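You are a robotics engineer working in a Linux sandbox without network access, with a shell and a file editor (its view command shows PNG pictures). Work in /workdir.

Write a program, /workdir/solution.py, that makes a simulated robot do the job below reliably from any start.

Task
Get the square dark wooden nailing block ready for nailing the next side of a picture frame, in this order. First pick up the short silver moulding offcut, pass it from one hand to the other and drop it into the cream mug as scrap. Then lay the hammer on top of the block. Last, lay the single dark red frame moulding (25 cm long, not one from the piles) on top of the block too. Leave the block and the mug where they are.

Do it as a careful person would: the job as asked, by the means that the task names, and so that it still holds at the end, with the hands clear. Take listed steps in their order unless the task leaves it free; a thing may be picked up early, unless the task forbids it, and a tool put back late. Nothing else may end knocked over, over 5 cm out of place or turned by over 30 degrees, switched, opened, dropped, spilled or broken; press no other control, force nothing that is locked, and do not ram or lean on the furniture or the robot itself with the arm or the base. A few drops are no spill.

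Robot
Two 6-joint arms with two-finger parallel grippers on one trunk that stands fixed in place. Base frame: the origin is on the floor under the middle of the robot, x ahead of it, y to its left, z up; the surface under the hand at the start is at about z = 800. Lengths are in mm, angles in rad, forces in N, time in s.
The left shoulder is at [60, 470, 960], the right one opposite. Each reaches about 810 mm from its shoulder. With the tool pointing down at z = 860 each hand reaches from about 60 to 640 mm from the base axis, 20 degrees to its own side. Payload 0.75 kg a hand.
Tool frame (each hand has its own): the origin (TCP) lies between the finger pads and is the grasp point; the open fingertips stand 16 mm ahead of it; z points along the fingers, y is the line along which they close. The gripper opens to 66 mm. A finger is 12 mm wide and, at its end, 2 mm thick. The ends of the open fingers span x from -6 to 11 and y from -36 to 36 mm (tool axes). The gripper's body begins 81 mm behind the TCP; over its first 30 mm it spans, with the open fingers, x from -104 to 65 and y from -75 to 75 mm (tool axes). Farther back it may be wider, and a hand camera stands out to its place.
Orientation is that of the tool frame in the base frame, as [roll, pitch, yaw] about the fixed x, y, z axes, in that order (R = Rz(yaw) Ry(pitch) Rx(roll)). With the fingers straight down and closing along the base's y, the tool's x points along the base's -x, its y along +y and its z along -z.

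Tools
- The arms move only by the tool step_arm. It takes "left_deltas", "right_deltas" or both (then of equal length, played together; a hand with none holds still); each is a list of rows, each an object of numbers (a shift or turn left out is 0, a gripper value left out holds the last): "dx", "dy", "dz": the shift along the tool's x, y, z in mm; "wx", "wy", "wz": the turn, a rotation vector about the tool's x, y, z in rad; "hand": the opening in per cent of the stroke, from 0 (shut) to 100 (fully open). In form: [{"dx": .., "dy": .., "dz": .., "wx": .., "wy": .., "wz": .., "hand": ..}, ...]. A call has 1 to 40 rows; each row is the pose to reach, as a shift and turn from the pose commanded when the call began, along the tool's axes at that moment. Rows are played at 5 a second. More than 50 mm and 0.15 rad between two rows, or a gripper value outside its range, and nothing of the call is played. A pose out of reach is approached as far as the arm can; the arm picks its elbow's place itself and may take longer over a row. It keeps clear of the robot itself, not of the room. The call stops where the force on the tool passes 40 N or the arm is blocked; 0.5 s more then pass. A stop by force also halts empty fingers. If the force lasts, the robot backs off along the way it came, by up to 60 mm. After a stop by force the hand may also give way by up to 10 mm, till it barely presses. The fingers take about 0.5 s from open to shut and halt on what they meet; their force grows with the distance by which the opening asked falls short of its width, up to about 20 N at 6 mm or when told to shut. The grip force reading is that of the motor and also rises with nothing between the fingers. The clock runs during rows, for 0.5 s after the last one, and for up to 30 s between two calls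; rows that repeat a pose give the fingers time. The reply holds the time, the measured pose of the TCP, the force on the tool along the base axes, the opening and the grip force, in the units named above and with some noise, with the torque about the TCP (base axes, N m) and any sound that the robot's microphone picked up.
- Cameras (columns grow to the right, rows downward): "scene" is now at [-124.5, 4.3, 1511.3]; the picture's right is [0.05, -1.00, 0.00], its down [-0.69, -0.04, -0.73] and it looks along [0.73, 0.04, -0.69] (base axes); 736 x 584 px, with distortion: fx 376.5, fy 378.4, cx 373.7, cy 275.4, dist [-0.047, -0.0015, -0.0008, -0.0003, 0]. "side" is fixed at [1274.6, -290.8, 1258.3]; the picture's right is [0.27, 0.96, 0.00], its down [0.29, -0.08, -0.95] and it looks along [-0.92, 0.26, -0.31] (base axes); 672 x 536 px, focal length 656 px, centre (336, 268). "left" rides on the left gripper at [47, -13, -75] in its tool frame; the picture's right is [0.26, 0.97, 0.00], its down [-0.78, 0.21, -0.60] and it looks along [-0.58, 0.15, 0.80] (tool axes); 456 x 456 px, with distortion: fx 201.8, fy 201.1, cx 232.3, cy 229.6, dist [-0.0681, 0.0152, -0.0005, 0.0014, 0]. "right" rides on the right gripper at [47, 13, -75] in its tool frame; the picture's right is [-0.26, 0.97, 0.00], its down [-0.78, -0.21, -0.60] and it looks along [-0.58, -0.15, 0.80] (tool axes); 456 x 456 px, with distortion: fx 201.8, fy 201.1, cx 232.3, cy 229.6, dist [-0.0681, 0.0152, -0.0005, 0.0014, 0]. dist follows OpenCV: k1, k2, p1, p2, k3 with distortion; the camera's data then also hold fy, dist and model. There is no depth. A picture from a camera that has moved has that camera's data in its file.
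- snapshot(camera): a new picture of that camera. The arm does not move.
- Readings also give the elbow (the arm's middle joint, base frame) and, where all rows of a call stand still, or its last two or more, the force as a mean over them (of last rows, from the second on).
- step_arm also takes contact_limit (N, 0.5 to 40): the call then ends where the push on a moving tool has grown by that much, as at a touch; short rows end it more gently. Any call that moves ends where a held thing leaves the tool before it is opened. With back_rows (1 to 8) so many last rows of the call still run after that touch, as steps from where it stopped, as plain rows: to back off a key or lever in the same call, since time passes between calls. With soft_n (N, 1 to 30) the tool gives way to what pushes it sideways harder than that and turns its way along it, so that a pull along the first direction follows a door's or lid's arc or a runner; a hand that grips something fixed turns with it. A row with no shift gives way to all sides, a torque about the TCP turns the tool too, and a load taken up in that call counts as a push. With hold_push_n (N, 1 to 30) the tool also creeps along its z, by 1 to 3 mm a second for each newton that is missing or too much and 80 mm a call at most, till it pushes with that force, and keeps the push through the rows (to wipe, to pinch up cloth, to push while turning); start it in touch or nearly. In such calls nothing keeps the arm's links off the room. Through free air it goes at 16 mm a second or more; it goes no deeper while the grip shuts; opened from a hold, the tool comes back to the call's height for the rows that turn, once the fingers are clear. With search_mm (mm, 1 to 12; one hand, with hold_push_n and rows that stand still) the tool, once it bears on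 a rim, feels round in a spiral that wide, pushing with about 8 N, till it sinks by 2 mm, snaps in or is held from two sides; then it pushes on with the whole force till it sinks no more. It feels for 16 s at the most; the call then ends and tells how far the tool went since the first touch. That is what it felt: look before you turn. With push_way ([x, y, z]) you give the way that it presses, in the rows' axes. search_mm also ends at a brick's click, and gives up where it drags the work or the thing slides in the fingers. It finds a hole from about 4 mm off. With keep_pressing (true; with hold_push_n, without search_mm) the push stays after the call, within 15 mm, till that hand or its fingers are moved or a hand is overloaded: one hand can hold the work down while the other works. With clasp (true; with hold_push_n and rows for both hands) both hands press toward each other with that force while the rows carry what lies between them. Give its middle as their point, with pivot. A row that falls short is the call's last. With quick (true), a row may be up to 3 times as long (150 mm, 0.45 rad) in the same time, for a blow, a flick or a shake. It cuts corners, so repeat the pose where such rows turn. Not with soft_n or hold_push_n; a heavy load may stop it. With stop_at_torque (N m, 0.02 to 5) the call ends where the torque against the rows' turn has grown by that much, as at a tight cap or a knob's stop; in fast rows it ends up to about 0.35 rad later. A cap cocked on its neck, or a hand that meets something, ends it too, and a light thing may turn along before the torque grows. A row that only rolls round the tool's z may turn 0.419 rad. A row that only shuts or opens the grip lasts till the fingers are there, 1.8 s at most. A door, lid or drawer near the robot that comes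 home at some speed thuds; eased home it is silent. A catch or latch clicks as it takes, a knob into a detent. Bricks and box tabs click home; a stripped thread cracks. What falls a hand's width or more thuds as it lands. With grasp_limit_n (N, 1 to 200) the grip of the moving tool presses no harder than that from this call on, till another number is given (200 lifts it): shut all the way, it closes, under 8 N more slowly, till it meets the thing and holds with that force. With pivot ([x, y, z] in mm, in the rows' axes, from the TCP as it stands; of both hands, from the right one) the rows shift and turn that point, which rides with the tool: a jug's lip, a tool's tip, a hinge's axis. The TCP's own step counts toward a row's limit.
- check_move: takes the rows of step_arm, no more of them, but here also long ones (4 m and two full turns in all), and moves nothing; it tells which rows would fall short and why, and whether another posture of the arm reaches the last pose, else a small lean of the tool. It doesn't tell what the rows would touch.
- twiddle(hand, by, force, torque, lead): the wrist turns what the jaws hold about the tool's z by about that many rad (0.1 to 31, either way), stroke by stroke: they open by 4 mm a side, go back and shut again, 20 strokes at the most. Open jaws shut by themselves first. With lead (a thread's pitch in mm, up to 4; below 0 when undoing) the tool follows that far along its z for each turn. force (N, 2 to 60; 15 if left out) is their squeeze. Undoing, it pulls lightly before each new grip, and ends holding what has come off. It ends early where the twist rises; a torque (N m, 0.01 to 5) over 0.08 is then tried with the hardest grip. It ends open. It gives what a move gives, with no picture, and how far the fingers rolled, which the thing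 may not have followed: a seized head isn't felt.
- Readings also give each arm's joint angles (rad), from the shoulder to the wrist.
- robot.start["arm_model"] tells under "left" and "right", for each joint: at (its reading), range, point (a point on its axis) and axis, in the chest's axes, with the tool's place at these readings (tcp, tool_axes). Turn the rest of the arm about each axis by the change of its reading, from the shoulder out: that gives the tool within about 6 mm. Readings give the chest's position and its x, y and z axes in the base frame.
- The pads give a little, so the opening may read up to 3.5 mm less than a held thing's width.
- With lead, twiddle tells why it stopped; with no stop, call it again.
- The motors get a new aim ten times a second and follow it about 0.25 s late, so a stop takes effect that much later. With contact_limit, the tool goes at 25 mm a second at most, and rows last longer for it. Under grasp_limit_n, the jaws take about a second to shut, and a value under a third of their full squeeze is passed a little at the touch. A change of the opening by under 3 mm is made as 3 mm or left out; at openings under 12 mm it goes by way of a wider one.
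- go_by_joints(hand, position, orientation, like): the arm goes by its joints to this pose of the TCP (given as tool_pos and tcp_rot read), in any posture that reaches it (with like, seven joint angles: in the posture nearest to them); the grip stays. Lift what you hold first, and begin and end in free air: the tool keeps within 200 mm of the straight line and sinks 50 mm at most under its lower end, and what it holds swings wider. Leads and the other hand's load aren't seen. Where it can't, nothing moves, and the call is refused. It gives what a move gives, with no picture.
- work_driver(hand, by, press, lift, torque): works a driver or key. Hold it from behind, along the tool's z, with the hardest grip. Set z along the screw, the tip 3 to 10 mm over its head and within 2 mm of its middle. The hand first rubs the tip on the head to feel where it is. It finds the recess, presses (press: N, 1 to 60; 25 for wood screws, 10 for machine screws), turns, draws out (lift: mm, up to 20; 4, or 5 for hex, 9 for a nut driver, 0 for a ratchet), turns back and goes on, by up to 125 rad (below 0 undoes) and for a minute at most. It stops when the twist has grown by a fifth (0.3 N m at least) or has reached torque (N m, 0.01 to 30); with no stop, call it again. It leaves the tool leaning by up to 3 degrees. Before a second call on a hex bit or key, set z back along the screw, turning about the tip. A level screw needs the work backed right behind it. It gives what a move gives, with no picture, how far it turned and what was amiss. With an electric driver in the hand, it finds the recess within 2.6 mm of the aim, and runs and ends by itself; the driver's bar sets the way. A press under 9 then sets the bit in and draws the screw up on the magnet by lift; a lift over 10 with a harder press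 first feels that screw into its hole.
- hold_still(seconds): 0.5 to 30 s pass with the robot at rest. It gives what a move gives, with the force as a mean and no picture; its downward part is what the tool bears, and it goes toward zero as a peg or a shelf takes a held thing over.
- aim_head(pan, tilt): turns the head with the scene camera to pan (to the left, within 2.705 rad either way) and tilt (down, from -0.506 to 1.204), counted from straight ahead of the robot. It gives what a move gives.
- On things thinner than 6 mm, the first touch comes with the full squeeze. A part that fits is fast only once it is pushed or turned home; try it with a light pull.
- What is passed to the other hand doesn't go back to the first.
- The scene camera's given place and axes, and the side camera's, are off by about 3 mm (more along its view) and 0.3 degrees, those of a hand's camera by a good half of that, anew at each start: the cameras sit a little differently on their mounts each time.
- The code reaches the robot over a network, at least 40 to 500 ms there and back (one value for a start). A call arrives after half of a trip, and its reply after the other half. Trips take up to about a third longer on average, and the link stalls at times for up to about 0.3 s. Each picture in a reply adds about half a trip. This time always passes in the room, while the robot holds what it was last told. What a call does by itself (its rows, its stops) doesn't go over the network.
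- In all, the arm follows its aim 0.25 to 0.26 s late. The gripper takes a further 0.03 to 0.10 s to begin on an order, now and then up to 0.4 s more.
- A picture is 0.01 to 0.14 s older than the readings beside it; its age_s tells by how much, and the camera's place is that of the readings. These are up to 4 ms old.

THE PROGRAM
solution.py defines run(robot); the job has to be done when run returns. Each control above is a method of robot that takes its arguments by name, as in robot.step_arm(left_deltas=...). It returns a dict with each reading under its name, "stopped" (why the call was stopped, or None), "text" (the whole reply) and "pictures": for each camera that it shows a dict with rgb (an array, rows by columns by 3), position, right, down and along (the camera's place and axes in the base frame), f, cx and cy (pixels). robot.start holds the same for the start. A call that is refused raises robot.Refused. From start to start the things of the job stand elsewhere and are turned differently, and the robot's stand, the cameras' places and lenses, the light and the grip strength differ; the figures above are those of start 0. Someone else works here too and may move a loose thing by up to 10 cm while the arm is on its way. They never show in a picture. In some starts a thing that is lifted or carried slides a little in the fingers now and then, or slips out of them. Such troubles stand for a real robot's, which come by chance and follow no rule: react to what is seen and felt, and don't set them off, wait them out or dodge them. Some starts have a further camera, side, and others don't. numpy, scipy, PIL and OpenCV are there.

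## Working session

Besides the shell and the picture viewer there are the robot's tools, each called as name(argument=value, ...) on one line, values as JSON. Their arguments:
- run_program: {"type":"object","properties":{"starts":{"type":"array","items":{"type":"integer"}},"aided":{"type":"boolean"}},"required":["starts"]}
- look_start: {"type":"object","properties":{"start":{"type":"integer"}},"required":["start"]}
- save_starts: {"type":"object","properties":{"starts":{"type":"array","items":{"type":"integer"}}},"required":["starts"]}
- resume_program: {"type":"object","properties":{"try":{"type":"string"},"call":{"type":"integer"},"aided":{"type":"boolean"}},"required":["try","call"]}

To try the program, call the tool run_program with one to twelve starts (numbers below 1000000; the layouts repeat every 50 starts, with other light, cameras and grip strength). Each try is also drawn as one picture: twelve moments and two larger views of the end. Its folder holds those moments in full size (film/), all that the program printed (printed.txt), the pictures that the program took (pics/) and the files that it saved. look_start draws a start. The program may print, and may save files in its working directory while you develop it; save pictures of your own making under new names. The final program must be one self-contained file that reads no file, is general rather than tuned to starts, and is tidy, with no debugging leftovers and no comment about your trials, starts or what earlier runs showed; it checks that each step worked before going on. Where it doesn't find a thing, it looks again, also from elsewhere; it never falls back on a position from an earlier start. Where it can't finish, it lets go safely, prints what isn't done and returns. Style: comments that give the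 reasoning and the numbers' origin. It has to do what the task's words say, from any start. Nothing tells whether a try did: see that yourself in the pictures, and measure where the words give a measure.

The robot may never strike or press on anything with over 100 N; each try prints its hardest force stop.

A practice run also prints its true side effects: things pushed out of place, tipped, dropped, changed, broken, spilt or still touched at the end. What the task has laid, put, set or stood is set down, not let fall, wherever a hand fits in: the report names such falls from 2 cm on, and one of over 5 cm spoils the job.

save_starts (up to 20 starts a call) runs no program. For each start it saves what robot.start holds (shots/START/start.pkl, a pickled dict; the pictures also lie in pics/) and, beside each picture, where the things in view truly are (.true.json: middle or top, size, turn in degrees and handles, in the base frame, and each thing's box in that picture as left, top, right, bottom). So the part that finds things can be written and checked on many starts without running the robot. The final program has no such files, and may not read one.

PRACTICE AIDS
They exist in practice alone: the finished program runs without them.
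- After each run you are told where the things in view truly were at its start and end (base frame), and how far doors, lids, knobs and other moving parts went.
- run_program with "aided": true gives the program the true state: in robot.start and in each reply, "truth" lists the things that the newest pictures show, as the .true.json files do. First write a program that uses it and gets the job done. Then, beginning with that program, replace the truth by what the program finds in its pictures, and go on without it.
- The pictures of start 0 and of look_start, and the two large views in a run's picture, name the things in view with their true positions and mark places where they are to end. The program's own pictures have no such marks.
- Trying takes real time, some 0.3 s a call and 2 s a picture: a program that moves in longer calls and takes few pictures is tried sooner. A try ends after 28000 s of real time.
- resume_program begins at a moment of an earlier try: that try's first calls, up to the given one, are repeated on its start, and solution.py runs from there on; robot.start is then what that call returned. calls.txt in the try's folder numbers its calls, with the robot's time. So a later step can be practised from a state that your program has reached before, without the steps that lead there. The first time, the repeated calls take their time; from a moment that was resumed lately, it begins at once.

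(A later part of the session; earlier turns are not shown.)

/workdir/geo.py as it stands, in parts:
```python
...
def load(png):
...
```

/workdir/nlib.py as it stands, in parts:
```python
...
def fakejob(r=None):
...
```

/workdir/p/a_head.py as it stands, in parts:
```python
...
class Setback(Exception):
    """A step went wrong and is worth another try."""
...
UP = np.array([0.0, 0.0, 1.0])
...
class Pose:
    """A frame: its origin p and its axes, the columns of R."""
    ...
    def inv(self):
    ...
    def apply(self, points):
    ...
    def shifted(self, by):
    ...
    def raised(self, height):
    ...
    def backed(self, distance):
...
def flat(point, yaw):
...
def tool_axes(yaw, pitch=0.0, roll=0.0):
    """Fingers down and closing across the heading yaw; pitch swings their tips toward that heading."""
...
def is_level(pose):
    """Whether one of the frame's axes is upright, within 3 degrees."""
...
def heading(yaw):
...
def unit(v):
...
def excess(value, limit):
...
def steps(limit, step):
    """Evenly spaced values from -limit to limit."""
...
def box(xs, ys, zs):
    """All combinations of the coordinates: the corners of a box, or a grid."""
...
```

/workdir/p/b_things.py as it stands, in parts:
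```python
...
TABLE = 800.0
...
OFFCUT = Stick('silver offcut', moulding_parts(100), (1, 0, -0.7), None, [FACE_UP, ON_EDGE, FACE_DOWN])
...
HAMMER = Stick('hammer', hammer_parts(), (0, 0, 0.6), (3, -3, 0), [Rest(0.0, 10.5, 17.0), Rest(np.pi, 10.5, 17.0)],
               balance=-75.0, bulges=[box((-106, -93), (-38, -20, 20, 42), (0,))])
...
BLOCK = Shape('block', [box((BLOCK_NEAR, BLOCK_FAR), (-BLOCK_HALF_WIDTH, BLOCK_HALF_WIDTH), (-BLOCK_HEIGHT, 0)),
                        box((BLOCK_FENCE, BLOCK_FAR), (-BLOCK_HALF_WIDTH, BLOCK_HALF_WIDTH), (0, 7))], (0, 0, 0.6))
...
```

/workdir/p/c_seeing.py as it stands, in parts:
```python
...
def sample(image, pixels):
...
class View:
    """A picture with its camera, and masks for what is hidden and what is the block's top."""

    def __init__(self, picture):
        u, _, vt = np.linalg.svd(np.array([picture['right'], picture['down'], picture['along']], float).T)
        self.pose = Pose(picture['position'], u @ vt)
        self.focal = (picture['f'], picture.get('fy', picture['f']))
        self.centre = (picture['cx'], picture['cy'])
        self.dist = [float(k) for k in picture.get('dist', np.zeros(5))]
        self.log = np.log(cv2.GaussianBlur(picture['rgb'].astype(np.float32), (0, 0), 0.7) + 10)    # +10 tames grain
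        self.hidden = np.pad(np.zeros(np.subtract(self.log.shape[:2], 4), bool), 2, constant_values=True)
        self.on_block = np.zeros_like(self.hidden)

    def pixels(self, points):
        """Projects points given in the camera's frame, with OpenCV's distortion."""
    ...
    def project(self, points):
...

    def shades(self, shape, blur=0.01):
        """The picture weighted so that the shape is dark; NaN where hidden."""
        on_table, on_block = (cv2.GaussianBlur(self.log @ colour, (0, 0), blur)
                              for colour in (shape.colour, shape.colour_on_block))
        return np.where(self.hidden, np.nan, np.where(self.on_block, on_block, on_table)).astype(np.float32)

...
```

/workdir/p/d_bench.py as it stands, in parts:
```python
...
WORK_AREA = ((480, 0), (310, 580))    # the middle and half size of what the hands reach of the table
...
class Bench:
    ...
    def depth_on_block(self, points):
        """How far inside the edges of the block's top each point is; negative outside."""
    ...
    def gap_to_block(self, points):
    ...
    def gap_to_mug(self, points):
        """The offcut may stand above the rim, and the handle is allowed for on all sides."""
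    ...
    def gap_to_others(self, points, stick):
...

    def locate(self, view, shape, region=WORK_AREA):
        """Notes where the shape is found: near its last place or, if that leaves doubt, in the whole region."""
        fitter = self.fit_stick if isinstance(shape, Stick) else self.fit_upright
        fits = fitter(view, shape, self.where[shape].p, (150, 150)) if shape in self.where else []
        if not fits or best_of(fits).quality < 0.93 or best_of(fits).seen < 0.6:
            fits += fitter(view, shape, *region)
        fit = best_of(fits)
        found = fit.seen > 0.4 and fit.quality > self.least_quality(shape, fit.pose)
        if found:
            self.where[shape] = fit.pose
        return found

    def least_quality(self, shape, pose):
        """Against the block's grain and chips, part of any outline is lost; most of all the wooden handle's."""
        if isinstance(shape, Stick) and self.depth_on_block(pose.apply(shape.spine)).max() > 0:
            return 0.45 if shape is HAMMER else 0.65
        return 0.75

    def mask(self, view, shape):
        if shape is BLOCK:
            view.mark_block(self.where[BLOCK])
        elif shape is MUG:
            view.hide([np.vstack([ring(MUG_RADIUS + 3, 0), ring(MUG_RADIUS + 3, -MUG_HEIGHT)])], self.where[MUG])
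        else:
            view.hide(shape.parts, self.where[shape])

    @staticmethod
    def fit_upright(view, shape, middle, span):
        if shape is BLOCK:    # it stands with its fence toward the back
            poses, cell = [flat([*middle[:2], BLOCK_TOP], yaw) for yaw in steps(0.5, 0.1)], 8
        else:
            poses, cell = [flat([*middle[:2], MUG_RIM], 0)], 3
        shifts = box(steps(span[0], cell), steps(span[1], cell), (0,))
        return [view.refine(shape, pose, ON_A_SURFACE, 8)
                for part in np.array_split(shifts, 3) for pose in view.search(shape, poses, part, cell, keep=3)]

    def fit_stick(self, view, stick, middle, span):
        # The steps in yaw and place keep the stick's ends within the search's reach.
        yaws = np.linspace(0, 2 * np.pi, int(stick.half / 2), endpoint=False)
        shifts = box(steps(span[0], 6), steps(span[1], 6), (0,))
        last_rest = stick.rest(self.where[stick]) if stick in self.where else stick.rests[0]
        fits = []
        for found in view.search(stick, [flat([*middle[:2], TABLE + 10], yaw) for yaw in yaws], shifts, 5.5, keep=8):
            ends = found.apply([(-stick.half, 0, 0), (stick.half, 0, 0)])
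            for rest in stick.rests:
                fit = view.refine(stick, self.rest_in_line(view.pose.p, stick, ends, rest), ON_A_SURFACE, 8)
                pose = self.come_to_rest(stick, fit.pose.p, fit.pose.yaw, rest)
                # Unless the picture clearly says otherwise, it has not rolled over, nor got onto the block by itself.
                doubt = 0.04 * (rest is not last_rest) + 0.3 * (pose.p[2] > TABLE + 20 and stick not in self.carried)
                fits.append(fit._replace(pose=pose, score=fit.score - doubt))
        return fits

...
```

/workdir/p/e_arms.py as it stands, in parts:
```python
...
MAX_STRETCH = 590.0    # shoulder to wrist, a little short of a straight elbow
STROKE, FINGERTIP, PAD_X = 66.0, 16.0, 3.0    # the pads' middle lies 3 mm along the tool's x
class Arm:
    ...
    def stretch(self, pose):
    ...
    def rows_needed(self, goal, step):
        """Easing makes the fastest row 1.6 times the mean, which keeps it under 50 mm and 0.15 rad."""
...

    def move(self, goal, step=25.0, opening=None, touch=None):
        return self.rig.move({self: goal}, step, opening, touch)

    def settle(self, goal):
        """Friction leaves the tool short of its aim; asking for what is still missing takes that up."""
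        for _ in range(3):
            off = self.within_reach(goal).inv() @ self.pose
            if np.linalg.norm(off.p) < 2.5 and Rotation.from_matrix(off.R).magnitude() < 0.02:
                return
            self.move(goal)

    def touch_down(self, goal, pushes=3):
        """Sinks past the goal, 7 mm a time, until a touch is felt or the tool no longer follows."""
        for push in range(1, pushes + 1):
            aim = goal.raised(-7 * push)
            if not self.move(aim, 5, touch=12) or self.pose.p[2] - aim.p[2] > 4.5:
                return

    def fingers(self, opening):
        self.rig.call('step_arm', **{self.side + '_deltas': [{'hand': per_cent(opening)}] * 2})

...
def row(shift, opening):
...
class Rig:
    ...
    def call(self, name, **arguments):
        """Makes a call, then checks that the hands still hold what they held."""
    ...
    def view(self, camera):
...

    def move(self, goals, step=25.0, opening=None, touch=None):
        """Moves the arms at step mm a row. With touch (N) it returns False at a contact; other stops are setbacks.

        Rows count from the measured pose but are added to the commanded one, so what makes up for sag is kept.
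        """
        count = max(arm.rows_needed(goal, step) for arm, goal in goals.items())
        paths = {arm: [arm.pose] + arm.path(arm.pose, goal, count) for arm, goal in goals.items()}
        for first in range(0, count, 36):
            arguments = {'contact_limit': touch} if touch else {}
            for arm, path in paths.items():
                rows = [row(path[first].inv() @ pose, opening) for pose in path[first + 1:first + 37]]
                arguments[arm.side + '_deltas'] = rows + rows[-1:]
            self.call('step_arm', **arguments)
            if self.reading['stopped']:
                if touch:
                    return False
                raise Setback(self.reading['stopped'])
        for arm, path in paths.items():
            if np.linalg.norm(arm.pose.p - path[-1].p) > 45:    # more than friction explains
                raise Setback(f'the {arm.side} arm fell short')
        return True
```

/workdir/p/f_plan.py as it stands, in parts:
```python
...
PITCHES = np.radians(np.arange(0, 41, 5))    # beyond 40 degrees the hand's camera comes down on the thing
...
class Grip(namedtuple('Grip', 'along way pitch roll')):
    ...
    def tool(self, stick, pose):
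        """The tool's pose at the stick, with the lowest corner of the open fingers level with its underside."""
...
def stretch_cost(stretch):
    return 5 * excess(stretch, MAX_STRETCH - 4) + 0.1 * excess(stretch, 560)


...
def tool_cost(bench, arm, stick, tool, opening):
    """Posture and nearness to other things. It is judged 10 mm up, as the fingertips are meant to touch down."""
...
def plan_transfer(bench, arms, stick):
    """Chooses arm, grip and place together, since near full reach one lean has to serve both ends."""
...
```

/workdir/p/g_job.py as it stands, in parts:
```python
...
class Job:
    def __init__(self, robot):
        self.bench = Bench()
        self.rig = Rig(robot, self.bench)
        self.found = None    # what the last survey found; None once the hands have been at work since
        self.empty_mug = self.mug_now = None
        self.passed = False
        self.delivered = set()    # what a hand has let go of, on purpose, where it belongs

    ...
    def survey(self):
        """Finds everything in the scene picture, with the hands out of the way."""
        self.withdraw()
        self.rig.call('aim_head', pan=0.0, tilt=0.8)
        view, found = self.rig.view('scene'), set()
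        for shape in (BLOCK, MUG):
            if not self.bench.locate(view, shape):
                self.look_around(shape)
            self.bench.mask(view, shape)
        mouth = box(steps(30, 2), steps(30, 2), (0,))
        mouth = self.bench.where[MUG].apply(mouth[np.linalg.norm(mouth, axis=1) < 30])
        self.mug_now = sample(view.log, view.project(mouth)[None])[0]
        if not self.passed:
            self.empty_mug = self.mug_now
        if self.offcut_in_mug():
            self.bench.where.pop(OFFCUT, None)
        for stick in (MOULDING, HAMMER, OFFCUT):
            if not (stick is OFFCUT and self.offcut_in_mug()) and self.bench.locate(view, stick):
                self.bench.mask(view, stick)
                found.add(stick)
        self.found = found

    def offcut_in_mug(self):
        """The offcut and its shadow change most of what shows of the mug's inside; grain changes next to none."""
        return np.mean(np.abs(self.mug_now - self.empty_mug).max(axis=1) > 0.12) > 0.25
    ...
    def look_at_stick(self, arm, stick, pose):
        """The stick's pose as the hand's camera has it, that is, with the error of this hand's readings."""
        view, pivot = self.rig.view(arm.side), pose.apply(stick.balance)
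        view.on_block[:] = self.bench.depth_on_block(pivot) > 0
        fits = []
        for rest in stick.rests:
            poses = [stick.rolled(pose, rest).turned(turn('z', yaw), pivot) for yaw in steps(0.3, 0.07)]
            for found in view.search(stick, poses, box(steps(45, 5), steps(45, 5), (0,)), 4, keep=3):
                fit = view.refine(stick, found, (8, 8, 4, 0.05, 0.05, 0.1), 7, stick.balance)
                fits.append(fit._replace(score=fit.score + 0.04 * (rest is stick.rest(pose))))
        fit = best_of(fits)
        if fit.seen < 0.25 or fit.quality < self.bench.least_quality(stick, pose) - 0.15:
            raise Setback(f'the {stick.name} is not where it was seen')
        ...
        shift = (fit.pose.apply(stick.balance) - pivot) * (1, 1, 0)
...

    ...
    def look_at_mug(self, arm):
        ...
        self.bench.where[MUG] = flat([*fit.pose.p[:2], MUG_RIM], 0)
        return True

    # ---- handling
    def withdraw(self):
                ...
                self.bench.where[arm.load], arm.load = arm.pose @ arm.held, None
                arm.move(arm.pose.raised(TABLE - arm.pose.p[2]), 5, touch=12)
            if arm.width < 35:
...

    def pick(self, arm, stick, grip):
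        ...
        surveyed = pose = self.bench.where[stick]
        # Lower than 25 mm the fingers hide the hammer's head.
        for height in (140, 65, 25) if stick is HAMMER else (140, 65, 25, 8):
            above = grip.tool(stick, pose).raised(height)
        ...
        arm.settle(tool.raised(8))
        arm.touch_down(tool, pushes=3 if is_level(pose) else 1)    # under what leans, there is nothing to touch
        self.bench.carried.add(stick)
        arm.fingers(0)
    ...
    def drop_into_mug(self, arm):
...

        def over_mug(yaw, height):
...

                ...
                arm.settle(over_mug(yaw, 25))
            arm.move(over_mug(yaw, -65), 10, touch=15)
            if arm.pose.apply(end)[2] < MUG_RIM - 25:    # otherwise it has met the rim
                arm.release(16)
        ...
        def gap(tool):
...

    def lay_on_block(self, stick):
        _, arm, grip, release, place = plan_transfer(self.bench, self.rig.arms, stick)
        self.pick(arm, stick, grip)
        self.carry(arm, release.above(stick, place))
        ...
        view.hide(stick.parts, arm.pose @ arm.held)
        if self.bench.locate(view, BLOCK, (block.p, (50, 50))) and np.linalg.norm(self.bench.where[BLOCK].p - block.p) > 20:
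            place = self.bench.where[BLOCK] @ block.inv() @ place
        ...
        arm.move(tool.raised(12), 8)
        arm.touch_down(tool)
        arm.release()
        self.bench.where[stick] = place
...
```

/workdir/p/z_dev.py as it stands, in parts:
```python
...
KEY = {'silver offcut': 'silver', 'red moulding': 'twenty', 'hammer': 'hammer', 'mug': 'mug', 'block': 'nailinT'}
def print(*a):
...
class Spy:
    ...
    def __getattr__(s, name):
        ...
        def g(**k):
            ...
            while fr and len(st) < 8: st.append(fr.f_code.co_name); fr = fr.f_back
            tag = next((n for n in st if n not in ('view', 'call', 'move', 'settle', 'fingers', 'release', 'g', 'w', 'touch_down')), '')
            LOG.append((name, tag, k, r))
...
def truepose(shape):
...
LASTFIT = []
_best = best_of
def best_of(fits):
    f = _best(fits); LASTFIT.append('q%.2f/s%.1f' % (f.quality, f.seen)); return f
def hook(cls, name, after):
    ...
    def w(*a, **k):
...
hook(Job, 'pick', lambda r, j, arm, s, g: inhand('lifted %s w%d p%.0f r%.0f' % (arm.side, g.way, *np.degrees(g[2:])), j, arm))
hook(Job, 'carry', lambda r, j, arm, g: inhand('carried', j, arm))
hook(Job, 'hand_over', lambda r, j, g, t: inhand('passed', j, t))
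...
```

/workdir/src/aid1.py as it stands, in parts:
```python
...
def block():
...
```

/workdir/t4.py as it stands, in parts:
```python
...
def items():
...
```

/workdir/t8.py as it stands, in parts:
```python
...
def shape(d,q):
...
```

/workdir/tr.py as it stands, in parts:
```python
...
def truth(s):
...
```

View /workdir/v/m17.png

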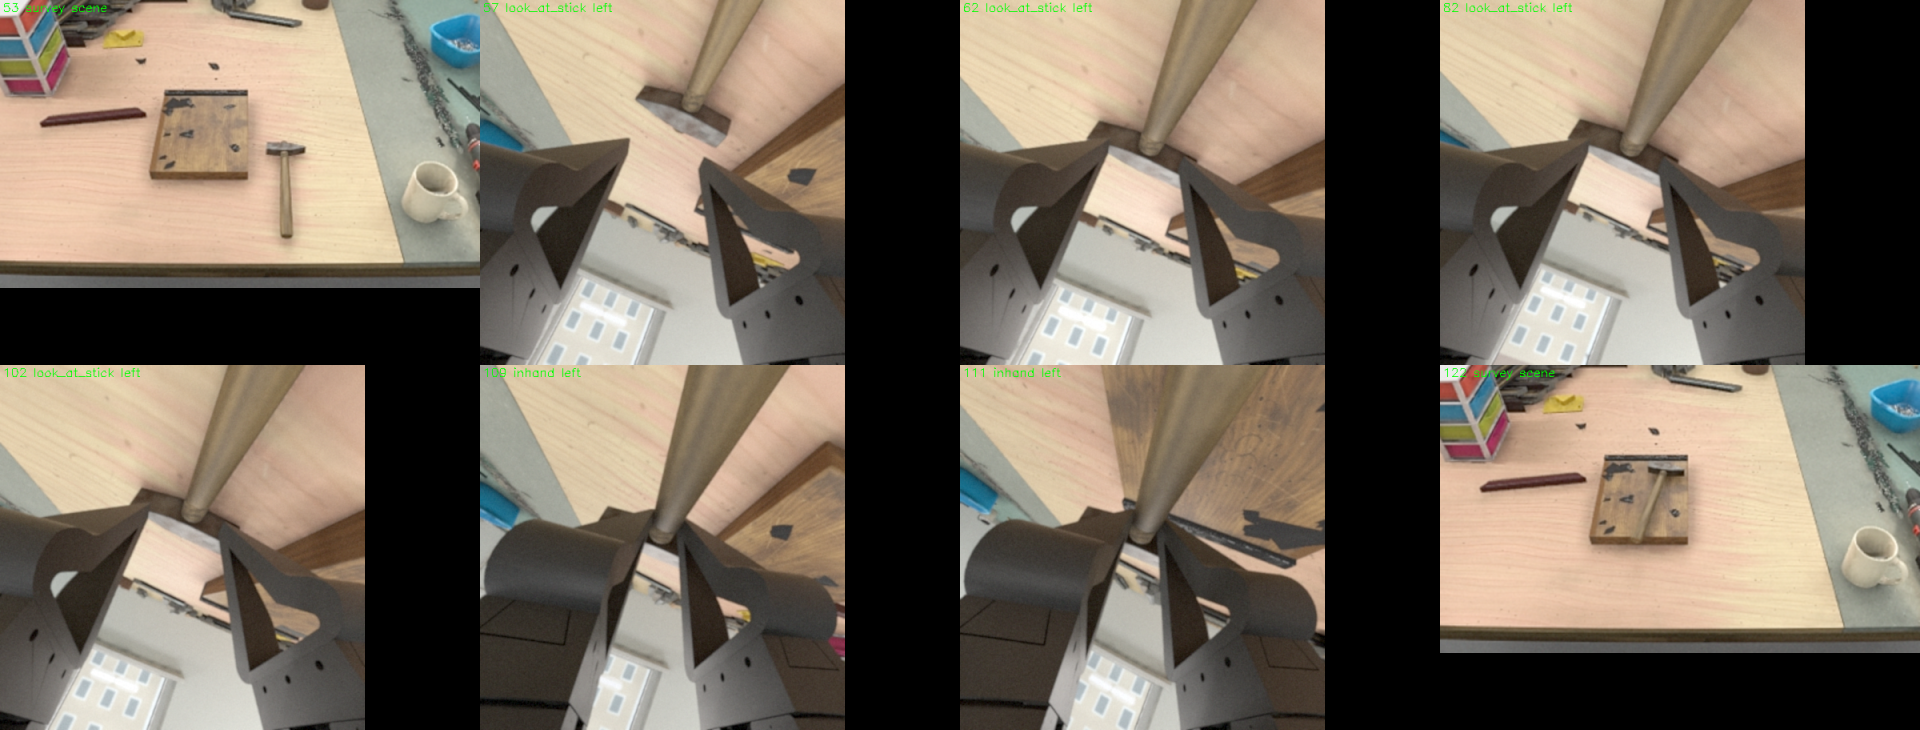

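View /workdir/v/m15.png

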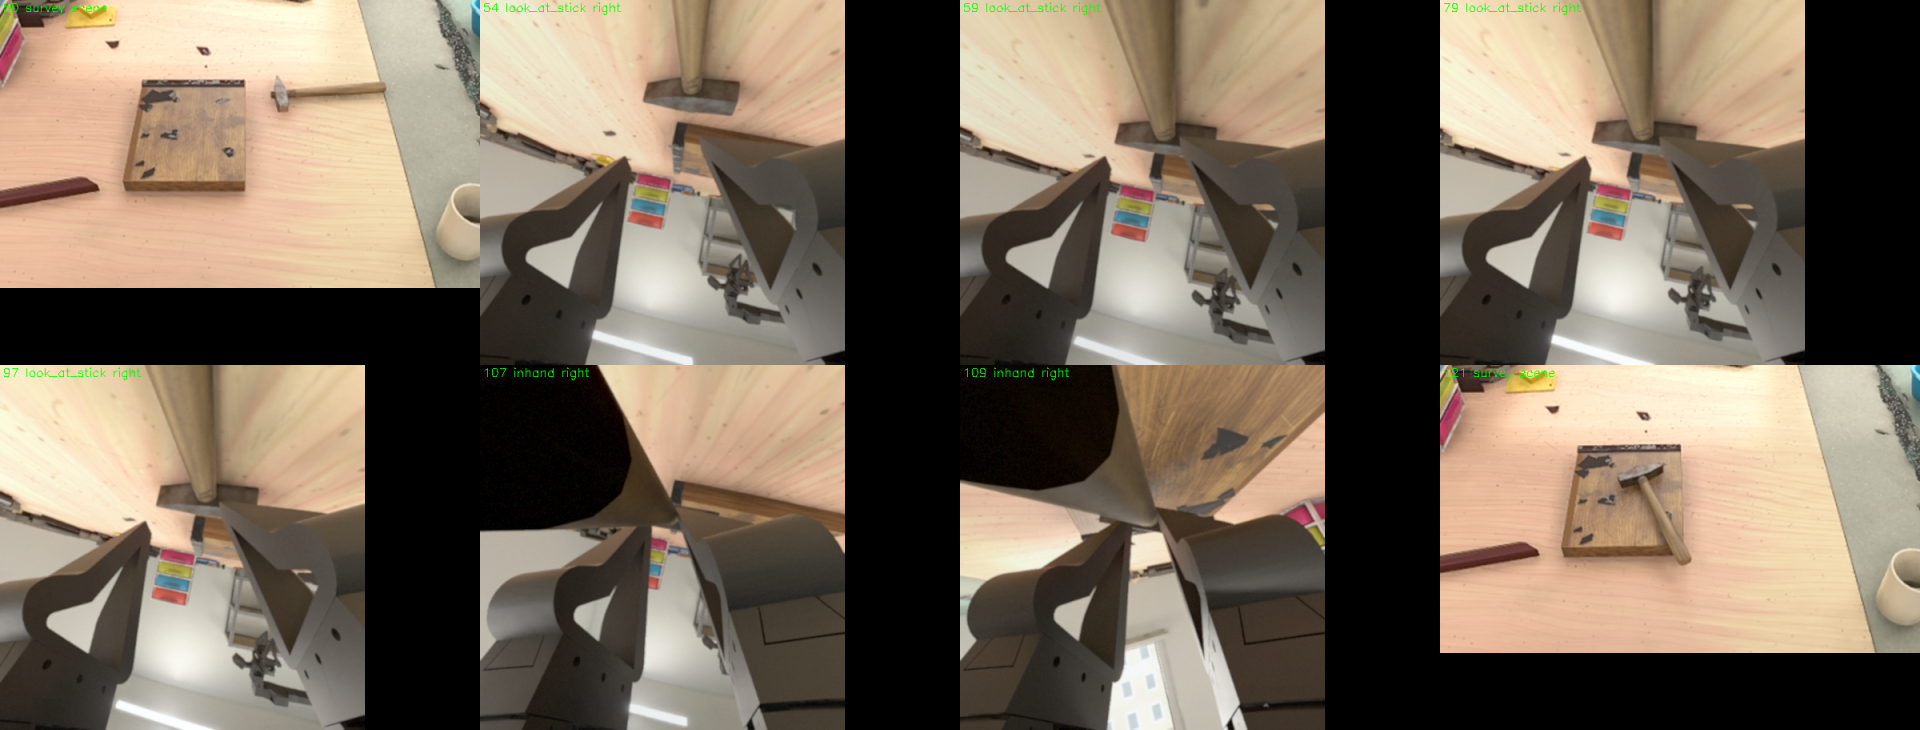

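```bash
cd /workdir && python calls.py 008_start15 79 85 r | cut -c1-150; python calls.py 008_start15 97 119 r | cut -c1-150; cat > fr.py <<'E'
from nlib import *
# radial force reading against stretch, and lag after moves
rows=[]
for d in sorted(glob.glob(sys.argv[1])):
    L=pickle.load(open(d+'/log.pkl','rb')); j=fakejob()
    for name,tag,k,r in L:
        if name!='step_arm' or r['stopped']: continue
        j.rig.reading=r
        for a in j.rig.arms:
            if a.side+'_deltas' in k:
                F=np.array(r[a.side+'_wrist_force']); q=r[a.side+'_joint angles'][3]
                rows.append((a.stretch(a.pose),np.hypot(*F[:2]),abs(F[2]),q))
rows=np.array(rows)
for lo in (300,400,500,540,560,570,580,585,590,595,600):
    hi={300:400,400:500,500:540,540:560}.get(lo,lo+(10 if lo<580 else 5)); m=rows[(rows[:,0]>=lo)&(rows[:,0]<hi)]
    if len(m): print(lo,len(m),'Fh',np.percentile(m[:,1],[50,90,100]).round(),'Fz',np.percentile(m[:,2],[50,90,100]).round(),'q4 %.2f'%m[:,3].mean())
E
python fr.py 'runs/00[78]*'
```

```text
79 snap look_at_stick right
      # .look ham(10 -7 -0 y6 r0|t0) q0.74/s0.4
80 r t 139.5 rows 2 [637.5, -118.6, 835.0] F [27.8, 9.9, -4.5] w 46.0 0.0  []
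81 r t 140.5 rows 2 [638.8, -120.8, 835.8] F [24.8, 10.1, -3.7] w 46.0 0.0  []
82 r t 141.5 rows 2 [637.6, -121.8, 835.3] F [4.6, 0.7, -2.7] w 46.0 0.0  []
83 r t 143.1 rows 5 [640.6, -121.4, 836.4] F [0.7, 0.6, 0.0] w 46.0 0.0 stopped in row 5 (right hand): the force on the tool changed by as muc []
84 r t 144.3 rows 2 [639.6, -121.1, 835.6] F [16.2, 5.5, 0.3] w 0.0 18.0  []
      # .pick setback ['q0.74/s0.4']
      # Setback: the fingers did not close on the hammer as planned.
85 r t 145.4 rows 2 [639.3, -122.1, 834.5] F [-14.2, -5.0, -1.7] w 17.9 0.1  []
97 snap look_at_stick right
      # .look ham(12 -7 -0 y6 r0|t0) q0.71/s0.4
98 r t 172.4 rows 2 [637.6, -118.5, 836.9] F [-8.3, -2.2, 3.7] w 45.6 0.0  []
99 r t 173.4 rows 2 [638.1, -122.3, 834.3] F [-1.8, -0.1, 4.2] w 45.6 0.1  []
100 r t 175.1 rows 5 [637.2, -123.1, 819.9] F [3.3, 1.1, 6.2] w 45.6 0.5  []
101 r t 176.5 rows 3 [638.0, -123.0, 819.7] F [9.6, 4.4, -0.4] w 45.6 0.0 stopped in row 3 (right hand): the force on the tool changed by as muc []
102 r t 177.7 rows 2 [638.0, -123.8, 819.0] F [-2.7, -1.1, 0.5] w 17.5 23.9  []
103 r t 180.1 rows 9 [633.3, -125.7, 866.6] F [-0.4, 1.0, -10.9] w 17.5 23.8  []
104 r t 181.4 rows 3 [638.7, -123.5, 902.3] F [35.3, 13.3, -5.9] w 17.5 24.1  []
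105 r t 182.9 rows 2 [638.1, -124.6, 902.5] F [-7.0, -3.6, 0.3] w 17.5 24.3  []
106 r t 183.9 rows 2 [637.5, -123.7, 901.0] F [-16.9, -6.2, -0.8] w 17.5 23.8  []
107 snap inhand right
      # .lifted right w-1 p40 r-24 ham(15 -9 -17 y10 r0|t15) w 17.5
108 r t 189.4 rows 24 [512.7, 60.8, 895.5] F [-19.5, -29.7, -3.0] w 17.5 23.7  []
109 snap inhand right
      # .carried ham(17 -6 -10 y1 r-24|t32) w 17.5
110 snap lay_on_block scene
111 r t 191.2 rows 2 [509.6, 63.1, 888.1] F [0.4, 0.8, -2.0] w 17.5 23.9  []
112 r t 192.2 rows 2 [507.7, 61.5, 888.3] F [-3.0, -3.9, -6.0] w 17.5 23.9  []
113 r t 193.2 rows 2 [509.8, 61.8, 889.3] F [13.9, 21.2, -5.2] w 17.5 24.1  []
114 r t 194.8 rows 5 [514.3, 65.8, 886.9] F [2.9, 6.0, 3.1] w 17.5 24.2  []
115 r t 196.7 rows 11 [514.2, 64.7, 873.7] F [-7.7, -12.0, -3.3] w 17.5 23.6 stopped in row 6 (right hand): the force on the tool changed by as muc []
116 r t 197.9 rows 2 [514.9, 64.6, 881.1] F [-12.5, -18.5, -1.8] w 35.7 0.0  []
117 r t 199.8 rows 7 [508.5, 54.7, 928.1] F [5.0, 6.7, -6.3] w 35.7 0.0  []
118 r t 201.2 rows 4 [503.5, 47.8, 968.5] F [14.5, 21.7, -1.3] w 35.7 0.1  []
119 r t 206.6 rows 24 [330.0, -475.7, 1081.3] F [2.5, -0.1, -7.5] w 65.7 0.0  []
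300 145 Fh [ 4. 13. 16.] Fz [ 6.  8. 11.] q4 2.05
400 361 Fh [ 8. 17. 23.] Fz [ 4.  9. 14.] q4 1.71
500 115 Fh [18. 23. 28.] Fz [ 2.  6. 14.] q4 1.26
540 73 Fh [ 7. 27. 29.] Fz [ 5.  9. 15.] q4 1.06
560 26 Fh [14. 27. 31.] Fz [5. 9. 9.] q4 0.93
570 35 Fh [ 6. 23. 33.] Fz [ 5. 10. 26.] q4 0.84
580 52 Fh [11. 30. 37.] Fz [ 4.  9. 11.] q4 0.75
585 94 Fh [12. 33. 38.] Fz [ 4.  8. 12.] q4 0.67
590 65 Fh [22. 34. 37.] Fz [ 4.  9. 12.] q4 0.64
```

```bash
cd /workdir && cat > fr.py <<'E'
from nlib import *
rows=[]
for d in sorted(glob.glob(sys.argv[1])):
    L=pickle.load(open(d+'/log.pkl','rb')); j=fakejob(); last=None; n=0
    for name,tag,k,r in L:
        if name not in('print','start'): n+=1
        if name=='start': last=r
        if name!='step_arm': continue
        for a in j.rig.arms:
            if a.side+'_deltas' in k:
                j.rig.reading=last; p0=a.pose; j.rig.reading=r; p1=a.pose
                rw=k[a.side+'_deltas'][-1]; c=p0.R@[rw.get(x,0) for x in('dx','dy','dz')]
                rows.append((a.stretch(p1),c[2],p1.p[2]-p0.p[2],last[a.side+'_wrist_force'][2],r[a.side+'_wrist_force'][2],p1.p[2],bool(r['stopped']),'contact_limit' in k,a.width,int(d.split('start')[1]),n,np.hypot(*(p1.p-a.shoulder)[:2])))
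        last=r
R=np.array(rows); np.set_printoptions(suppress=True,linewidth=200)
print('free down moves: Fz after')
for lo,hi in((0,450),(450,520),(520,570),(570,620)):
    m=R[(R[:,0]>=lo)&(R[:,0]<hi)&(R[:,2]<-6)&(R[:,6]==0)&(R[:,7]==0)]
    print(lo,len(m),np.percentile(m[:,4],[0,10,50,90,97,100]).round(1),'lag',np.percentile(m[:,2]-m[:,1],[0,10,50,90,100]).round())
print('touch calls: stretch cmd moved Fz0 Fz1 z stopped width start n')
for r in R[R[:,7]==1]:
    if r[9] in map(int,sys.argv[2:]): print(r[[0,1,2,3,4,5,6,8,9,10]].round(0))
E
python fr.py 'runs/00[78]*' 0 4 11 37
```

```text
free down moves: Fz after
0 118 [-8.8 -6.8  4.8  7.6  8.2  8.5] lag [-8. -2.  0.  4.  9.]
450 63 [-4.4 -2.7  1.   6.1  6.4  7.7] lag [-11.  -5.   0.   6.  11.]
520 57 [-5.8 -4.1  0.3  5.9  6.1  6.5] lag [-24.  -3.   1.   9.  31.]
570 85 [-8.7 -3.4  3.1  5.7  6.3 21.1] lag [-12.  -5.   1.   5.  19.]
touch calls: stretch cmd moved Fz0 Fz1 z stopped width start n
[269. -15.  -8.   8.   4. 816.   1.  58.   0.  12.]
[404. -89. -76.   3.   7. 920.   0.  17.   0.  45.]
[484. -15.  -8.   6.   0. 817.   1.  46.   0.  59.]
[578. -79.  -0.   1.  -2. 879.   1.  16.   0.  73.]
[552. -16.  -5.  -5.  -0. 852.   0.  46.   0.  96.]
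[559. -17.  -0.   6.   0. 858.   1.  18.   0. 107.]
[538.  -8.  -1.  -7.   2. 817.   0.  58.   0. 126.]
[539. -18. -11.   5.  14. 846.   0.  29.   0. 139.]
[268. -15.  -8.   4.   3. 816.   1.  58.   0.  12.]
[404. -90. -78.   4.   7. 919.   0.  17.   0.  45.]
[487. -15.  -8.   6.  13. 818.   0.  47.   0.  60.]
[582. -18.  -8.  -0.  -2. 850.   1.  17.   0.  72.]
[537.  -9.  -1.  -2.   2. 817.   0.  58.   0.  90.]
[545. -23. -15.   6.  -3. 846.   1.  29.   0. 101.]
[263. -15.  -8.   7.   4. 816.   1.  57.  11.  12.]
[298. -91. -84.   2.   7. 912.   0.  17.  11.  52.]
[507. -16.  -8.   5.   4. 818.   1.  45.  11.  67.]
[502. -15.  -7.   5.   3. 818.   1.  45.  11.  83.]
[573. -16.  -6.  -2.  -4. 850.   1.  17.  11.  94.]
[466. -10.   2.  -7.   2. 822.   0.  58.  11. 113.]
[557. -22.  -9.   5.  -2. 853.   1.  29.  11. 125.]
[314. -15.  -7.   5.   1. 817.   1.  58.  37.  12.]
[539. -91.  -2.  -4.  -0. 995.   1.  17.  37.  48.]
[509. -89. -89.   6.   6. 906.   0.  17.  37.  53.]
[578. -14.  -8.   5.   2. 819.   1.  46.  37.  70.]
[582. -16.  -5.  -1.   8. 852.   0.  17.  37.  82.]
[565. -14.  -4.   2.   0. 819.   1.  58.  37.  99.]
[542. -41. -26.   4.  -2. 854.   1.  29.  37. 111.]
[359. -15.  -8.   7.  -2. 816.   1.  58.   4.  12.]
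[477. -91.  -2.  -8.   5. 995.   1.  17.   4.  44.]
[444. -91. -89.  -0.   7. 908.   0.  17.   4.  51.]
[530. -15.  -8.   6.  13. 820.   0.  44.   4.  75.]
[585. -25.  -9.   4.  -3. 858.   1.  17.   4.  87.]
[437. -12.  -2.  -8.   1. 821.   0.  58.   4. 106.]
[575. -19.  -8.   6.  -3. 852.   1.  29.   4. 117.]
```

```bash
cd /workdir
python - <<'E'
import pickle
for run,ns in(('008_start17',(67,87)),('008_start3',(138,))):
    n=0
    for name,tag,k,r in pickle.load(open(f'runs/{run}/log.pkl','rb')):
        if name not in('print','start'):
            n+=1
            if n in ns: print(n,[l for l in r['text'].split('\n') if not l.startswith(('left_','right_','chest','head'))],[x for x in r if x not in('text',)][-8:])
E
```

```text
67 ['t: 113.0', "left joints allow a turn about the tool's z of: [4.189, -1.745]", 'stops so far: 1, the hardest at 40 N', 'stopped in row 3 (left hand): the force on the tool passed its limit at 40 N (the readings are from after the stop); the commanded pose is now the measured one'] ["left joints allow a turn about the tool's z of", 'chest position', 'chest axes', 'head pan, tilt', 'stops so far', 'stopped in row 3 (left hand)', 'truth', 'pictures']
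87 ['t: 150.5', "left joints allow a turn about the tool's z of: [4.363, -1.571]", 'stops so far: 2, the hardest at 40 N', 'stopped in row 9 (left hand): the force on the tool passed its limit at 40 N (the readings are from after the stop); the commanded pose is now the measured one'] ["left joints allow a turn about the tool's z of", 'chest position', 'chest axes', 'head pan, tilt', 'stops so far', 'stopped in row 9 (left hand)', 'truth', 'pictures']
138 ['t: 298.0', "right joints allow a turn about the tool's z of: [1.047, -4.887]", 'stops so far: 1, the hardest at 40 N', 'stopped in row 5 (right hand): the force on the tool passed its limit at 40 N (the readings are from after the stop); the commanded pose is now the measured one'] ["right joints allow a turn about the tool's z of", 'chest position', 'chest axes', 'head pan, tilt', 'stops so far', 'stopped in row 5 (right hand)', 'truth', 'pictures']
```

```bash
cd /workdir && cat > ed.py <<'E'
def sub(f,a,b):
    s=open(f).read(); assert s.count(a)==1,(f,a[:60],s.count(a)); open(f,'w').write(s.replace(a,b))
def between(f,a,b,new):
    s=open(f).read(); i=s.index(a); j=s.index(b,i); open(f,'w').write(s[:i]+new+s[j:])
E
python - <<'E'
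from ed import *
# ---- seeing: places that may hold a stick
sub('p/c_seeing.py','''    """A picture with its camera, and masks for what is hidden and what is the block's top."""''',
'''    """A picture with its camera, and masks for what is hidden, what is the block's top and what may be a stick."""''')
sub('p/c_seeing.py','''        self.on_block = np.zeros_like(self.hidden)
''','''        self.on_block = np.zeros_like(self.hidden)
        self.likely = None
''')
sub('p/c_seeing.py','''    def shades(self, shape, blur=0.01):''','''    def compare(self, first, places):
        """A stick can only be where it lay in the first picture or where the picture has changed since."""
        likely = np.abs(self.log - first.log).max(axis=2) > 0.12
        for stick, pose in places.items():
            likely |= self.mask(stick.parts, pose)
        self.likely = cv2.dilate(likely.astype(np.float32), np.ones((5, 5)))

    def is_likely(self, points):
        return np.ones(len(points), bool) if self.likely is None else sample(self.likely, self.project(points)[None])[0] > 0

    def shades(self, shape, blur=0.01):''')
between('p/d_bench.py','    def locate(','    def mask(','''    def locate(self, view, shape, region=WORK_AREA):
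        """Notes where the shape is found in the region; returns whether it is."""
        fits = (self.fit_stick if isinstance(shape, Stick) else self.fit_upright)(view, shape, *region)
        fits = [fit for fit in fits if fit.seen > 0.4 and fit.quality > self.least_quality(view, shape, fit.pose)]
        if fits:
            self.where[shape] = best_of(fits).pose
        return bool(fits)

    def least_quality(self, view, shape, pose):
        """On the table a whole outline shows. Against the block's grain and chips part of it is lost, most of all
        the wooden handle's. Less is asked where a change in the picture backs the fit.
        """
        if not isinstance(shape, Stick):
            return 0.75
        on_block = self.depth_on_block(pose.apply(shape.spine)).max() > 0
        return (0.85 if not on_block else 0.55 if shape is HAMMER else 0.7) - 0.15 * (view.likely is not None)

''')
between('p/d_bench.py','    @staticmethod\n    def fit_upright','        if shape is BLOCK:    # it stands','''    def fit_upright(self, view, shape, middle, span):
        if shape in self.where:    # others move a thing by 10 cm at most
            middle, span = self.where[shape].p, (130, 130)
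''')
sub('p/d_bench.py','''        shifts = box(steps(span[0], 6), steps(span[1], 6), (0,))
        last_rest''','''        middle, shifts = np.r_[middle[:2], TABLE + 10], box(steps(span[0], 6), steps(span[1], 6), (0,))
        shifts = shifts[view.is_likely(middle + shifts)]
        if not len(shifts):
            return []
        last_rest''')
sub('p/d_bench.py',"[flat([*middle[:2], TABLE + 10], yaw) for yaw in yaws]","[flat(middle, yaw) for yaw in yaws]")
sub('p/d_bench.py','''                fits.append(fit._replace(pose=pose, score=fit.score - doubt))
''','''                if view.is_likely(pose.apply(stick.spine)).mean() > 0.75:
                    fits.append(fit._replace(pose=pose, score=fit.score - doubt))
''')
# ---- arms
between('p/e_arms.py','    def move(self, goal, step=25.0','    def settle','''    def move(self, goal, step=25.0, opening=None):
        self.rig.move({self: goal}, step, opening)

''')
between('p/e_arms.py','    def touch_down','    def fingers','''    def sink(self, goal, step=12.0):
        """Lowers the tool in steps until it bears on something or reaches goal; returns whether it bears.

        At long reach friction reads as up to 40 N along the arm, which would trip a contact limit, and the tool
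        may stick for 30 mm of command. Upward, friction reads under 9 N, so a touch is told by that push alone.
        """
        for _ in range(20):
            push, left = self.rig.reading[self.side + '_wrist_force'][2], self.pose.p[2] - goal.p[2]
            if push > 11 or left < 3:
                break
            self.move(goal.raised(left - min(step, 17 - push, left + 4)), 12)
        return push > 11

''')
between('p/e_arms.py','    def move(self, goals','        return True\n','''    def move(self, goals, step=25.0, opening=None):
        """Moves the arms to their goals at step mm a row.

        Near full stretch friction alone can read as the 40 N that stop a call; there the move is taken up again.
        """
        for _ in range(4):
            if self.play(goals, step, opening):
                return
            if max(arm.stretch(arm.pose) for arm in goals) < 560:
                break
        raise Setback(self.reading['stopped'])

    def play(self, goals, step, opening):
        """Rows count from the measured pose but are added to the commanded one, so what makes up for sag is kept."""
        count = max(arm.rows_needed(goal, step) for arm, goal in goals.items())
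        paths = {arm: [arm.pose] + arm.path(arm.pose, goal, count) for arm, goal in goals.items()}
        for first in range(0, count, 36):
            deltas = {}
            for arm, path in paths.items():
                rows = [row(path[first].inv() @ pose, opening) for pose in path[first + 1:first + 37]]
                deltas[arm.side + '_deltas'] = rows + rows[-1:]
            self.call('step_arm', **deltas)
            if self.reading['stopped']:
                return False
        for arm, path in paths.items():
            if np.linalg.norm(arm.pose.p - path[-1].p) > 55:    # more than friction explains
                raise Setback(f'the {arm.side} arm fell short')
''')
# ---- planning
sub('p/f_plan.py',"0.1 * excess(stretch, 560)","0.2 * excess(stretch, 560)")
open('p/f_plan.py','a').write('''

Pull = namedtuple('Pull', 'cost arm hook drag')


def plan_pull(bench, arms, stick):
    """Where shut fingers, leaning out as far as they can, hook behind the stick, and how they draw it closer."""
    pose = bench.where[stick]
    spine, balance = pose.apply(stick.spine), pose.apply(stick.balance)
    arm = min(arms, key=lambda arm: np.linalg.norm(balance - arm.shoulder))
    outward = Pose(balance - arm.shoulder, tool_axes(0)).p * (1, 1, 0)
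    azimuth = np.arctan2(outward[1], outward[0])
    axes = tool_axes(azimuth, PITCHES[-1])
    tips = (spine + 32 * heading(azimuth)) * (1, 1, 0) + (TABLE + 5) * UP
    tips = tips[cKDTree(spine).query(tips)[0] > 20]    # room for the fingers beside the stick
    hooks = [Pose(tip, axes).backed(FINGERTIP) for tip in tips]
    hook_cost, hook = min(((tool_cost(bench, arm, stick, hook, 0) + 0.3 * np.linalg.norm(hook.p - balance), hook)
                           for hook in hooks), key=lambda item: item[0])
    pulls = []
    for swerve, length in product(steps(0.6, 0.3), (70, 100, 130)):
        drag = -length * heading(azimuth + swerve)
        swept = np.vstack([spine + share * drag for share in (0.33, 0.67, 1)])
        gaps = (bench.gap_to_mug(swept), bench.gap_to_block(swept), bench.gap_to_others(swept, stick))
        cost = hook_cost + tool_cost(bench, arm, stick, hook.shifted(drag), 0) + 10 * abs(swerve)
        cost += sum(2 * excess(30, gap.min()) for gap in gaps) + 0.3 * excess(np.linalg.norm(outward + drag), 540)
        pulls.append(Pull(cost, arm, hook, drag))
    return min(pulls, key=lambda pull: pull.cost)
''')
sub('p/f_plan.py',"Pose(balance - arm.shoulder, tool_axes(0)).p * (1, 1, 0)","(balance - arm.shoulder) * (1, 1, 0)")
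# ---- job
sub('p/g_job.py',"        self.empty_mug = self.mug_now = None\n","        self.first = None    # the first scene picture, and where the sticks lay in it\n        self.empty_mug = self.mug_now = None\n")
sub('p/g_job.py','''        view, found = self.rig.view('scene'), set()
''','''        view, found = self.rig.view('scene'), set()
        if self.first:
            view.compare(*self.first)
''')
sub('p/g_job.py','''        self.found = found
''','''        self.found = found
        if not self.first and len(found) == 3:
            self.first = view, {stick: self.bench.where[stick] for stick in found}
''')
sub('p/g_job.py',"fit.quality < self.bench.least_quality(stick, pose) - 0.15:","fit.quality < self.bench.least_quality(view, stick, pose) - 0.22:")
sub('p/g_job.py',"arm.move(arm.pose.raised(TABLE - arm.pose.p[2]), 5, touch=12)","arm.sink(arm.pose.raised(TABLE - arm.pose.p[2]))")
sub('p/g_job.py','''        # Lower than 25 mm the fingers hide the hammer's head.
        for height in (140, 65, 25) if''','''        # Lower than 35 mm the fingers hide the hammer's head.
        for height in (140, 70, 35) if''')
sub('p/g_job.py',"        arm.touch_down(tool, pushes=3 if is_level(pose) else 1)    # under what leans, there is nothing to touch\n",
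"        arm.sink(tool.raised(-20 if is_level(pose) else -5))    # under what leans, there is nothing to touch\n")
sub('p/g_job.py',"            arm.move(over_mug(yaw, -65), 10, touch=15)\n","            arm.sink(over_mug(yaw, -65), 20)\n")
sub('p/g_job.py','''        arm.touch_down(tool)
''','''        arm.sink(tool.raised(-20))
''')
sub('p/g_job.py','''    def lay_on_block(self, stick):
        _, arm, grip, release, place = plan_transfer(self.bench, self.rig.arms, stick)
''','''    def pull_closer(self, stick, pull):
        _, arm, hook, drag = pull
        surveyed = pose = self.bench.where[stick]
        for height in (140, 65):
            arm.move(hook.raised(height), 25 if height > 100 else 12, opening=0)
            pose = self.look_at_stick(arm, stick, pose)
        hook = hook.shifted(pose.apply(stick.balance) - surveyed.apply(stick.balance))
        arm.move(hook.raised(30), 12)
        arm.settle(hook.raised(30))
        arm.sink(hook.raised(-20))
        arm.move(arm.pose.shifted(drag).raised(6), 10)    # raising the aim takes the weight off the fingertips
        arm.move(arm.pose.shifted(-15 * unit(drag)).raised(70), 12)

    def plan_within_reach(self, stick):
        """A hand that leans sideways for reach holds badly, so what lies that far out is first drawn closer."""
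        for pulls_left in (2, 1, 0):
            plan = plan_transfer(self.bench, self.rig.arms, stick)
            stretch = plan.arm.stretch(plan.grip.tool(stick, self.bench.where[stick]))
            if not pulls_left or (abs(plan.grip.roll) < np.radians(14) and stretch < MAX_STRETCH):
                return plan
            pull = plan_pull(self.bench, self.rig.arms, stick)
            if pull.cost > plan.cost + 20 or not is_level(self.bench.where[stick]):
                return plan
            self.pull_closer(stick, pull)
            self.survey()
            self.found = None

    def lay_on_block(self, stick):
        _, arm, grip, release, place = self.plan_within_reach(stick)
''')
sub('p/g_job.py',"self.bench.locate(view, BLOCK, (block.p, (50, 50)))","self.bench.locate(view, BLOCK)")
sub('p/z_dev.py',"'touch_down')","'sink', 'play')")
sub('p/z_dev.py',"def best_of(fits):\n    f = _best(fits); LASTFIT.append('q%.2f/s%.1f' % (f.quality, f.seen)); return f","def best_of(fits):\n    f = _best(fits); LASTFIT.append('q%.2f/%.1f' % (f.quality, f.seen)); return f")
sub('p/z_dev.py',"hook(Job, 'carry',","hook(Job, 'pull_closer', lambda r, j, s, p: print('pulled', s.name, round(p.cost), p.drag.round()))\nhook(Arm, 'sink', lambda r, a, g, *k: print('.sink', r, 'left %.0f' % (a.pose.p[2] - g.p[2]), 'xy', (a.pose.p - g.p)[:2].round(), 'Fz', a.rig.reading[a.side + '_wrist_force'][2]))\nhook(Job, 'carry',")
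E
cat > u2.py <<'E'
from nlib import *
from tr import truth
rng=np.random.default_rng(0)
for s in range(40):
  for rep in range(3):
    j=fakejob(); t=truth(s); b=j.bench
    for sh in KEY: b.where[sh]=truepose(sh,t)
    del b.where[OFFCUT]; st=HAMMER
    if rep:
        p=b.where[st]; q=flat(p.p+rng.uniform(50,100)*heading(rng.uniform(0,7)),p.yaw+rng.uniform(-.3,.3)); sp=q.apply(st.spine)
        if min(b.gap_to_mug(sp).min(),b.gap_to_block(sp).min())<10: continue
        b.where[st]=q
    p=plan_transfer(b,j.rig.arms,st); sr=p.arm.stretch(p.grip.tool(st,b.where[st]))
    if abs(p.grip.roll)<np.radians(14) and sr<MAX_STRETCH:
        if p.cost>70: print(s,rep,'direct cost %.0f'%p.cost,b.where[st].p.round(),round(np.degrees(b.where[st].yaw)))
        continue
    u=plan_pull(b,j.rig.arms,st); w=b.where[st]
    b.where[st]=w.shifted(u.drag*(1-15/np.linalg.norm(u.drag))); p2=plan_transfer(b,j.rig.arms,st)
    print(s,rep,w.p[:2].round(),'yaw %4.0f'%np.degrees(w.yaw),'cost %3.0f w%d r%3.0f str %.0f'%(p.cost,p.grip.way,np.degrees(p.grip.roll),sr),'| pull %3.0f'%u.cost,'hook',w.inv().apply(u.hook.p)[:2].round(),'str %.0f'%u.arm.stretch(u.hook),u.drag[:2].round(),'| then %3.0f r%3.0f'%(p2.cost,np.degrees(p2.grip.roll)),flush=True)
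E
python u2.py
```

```text
1 2 [ 663. -302.] yaw  -78 cost  53 w1 r 16 str 581 | pull  35 hook [-60.  15.] str 519 [ -71. -109.] | then  27 r  0
3 0 [ 650. -239.] yaw  -78 cost  62 w1 r 20 str 583 | pull  34 hook [-62.  27.] str 544 [ -60. -115.] | then  31 r  0
5 1 direct cost 134 [ 562. -197.  810.] 7
5 2 [ 565. -276.] yaw   13 cost  67 w1 r 16 str 435 | pull 100 hook [133.  -3.] str 545 [-39. -58.] | then  49 r 16
8 2 [ 765. -167.] yaw  -23 cost 123 w1 r 24 str 594 | pull 163 hook [-70.  23.] str 610 [-89. -46.] | then  30 r  0
9 1 [ 734. -168.] yaw  -24 cost  65 w1 r 16 str 587 | pull  36 hook [-71.  23.] str 583 [-61. -34.] | then  31 r  0
15 0 [ 650. -170.] yaw  -84 cost 126 w-1 r-24 str 578 | pull  38 hook [-66.  25.] str 582 [-59. -38.] | then  68 r -4
15 1 [ 735. -125.] yaw -101 cost 554 w-1 r-24 str 665 | pull 158 hook [97. 22.] str 596 [-111.  -68.] | then  85 r-12
15 2 [ 728. -119.] yaw  -68 cost 610 w1 r 24 str 684 | pull 354 hook [24. 15.] str 640 [-109.  -71.] | then  77 r 24
19 1 direct cost 88 [ 630. -317.  810.] -9
19 2 [ 758. -299.] yaw  -39 cost  56 w1 r 16 str 583 | pull  33 hook [-72.  24.] str 569 [-66. -23.] | then  30 r  0
29 1 [ 670. -289.] yaw  -71 cost  53 w1 r 16 str 583 | pull  34 hook [-72.  16.] str 525 [-64. -28.] | then  34 r  4
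29 2 [ 688. -217.] yaw  -68 cost 153 w1 r 24 str 600 | pull  32 hook [-73.  16.] str 569 [-62. -33.] | then  50 r 16
32 1 [ 647. -228.] yaw  -72 cost  76 w1 r 24 str 573 | pull  34 hook [-60.  15.] str 529 [ -58. -116.] | then  36 r  0
32 2 [ 663. -269.] yaw  -80 cost  78 w1 r 24 str 582 | pull  34 hook [-61.  27.] str 546 [ -66. -112.] | then  38 r  4
36 1 [ 492. -342.] yaw  -32 cost  60 w1 r 16 str 337 | pull  74 hook [-2. 24.] str 340 [ -67. -111.] | then  29 r  0
37 0 direct cost 86 [ 685. -235.  810.] -29
```

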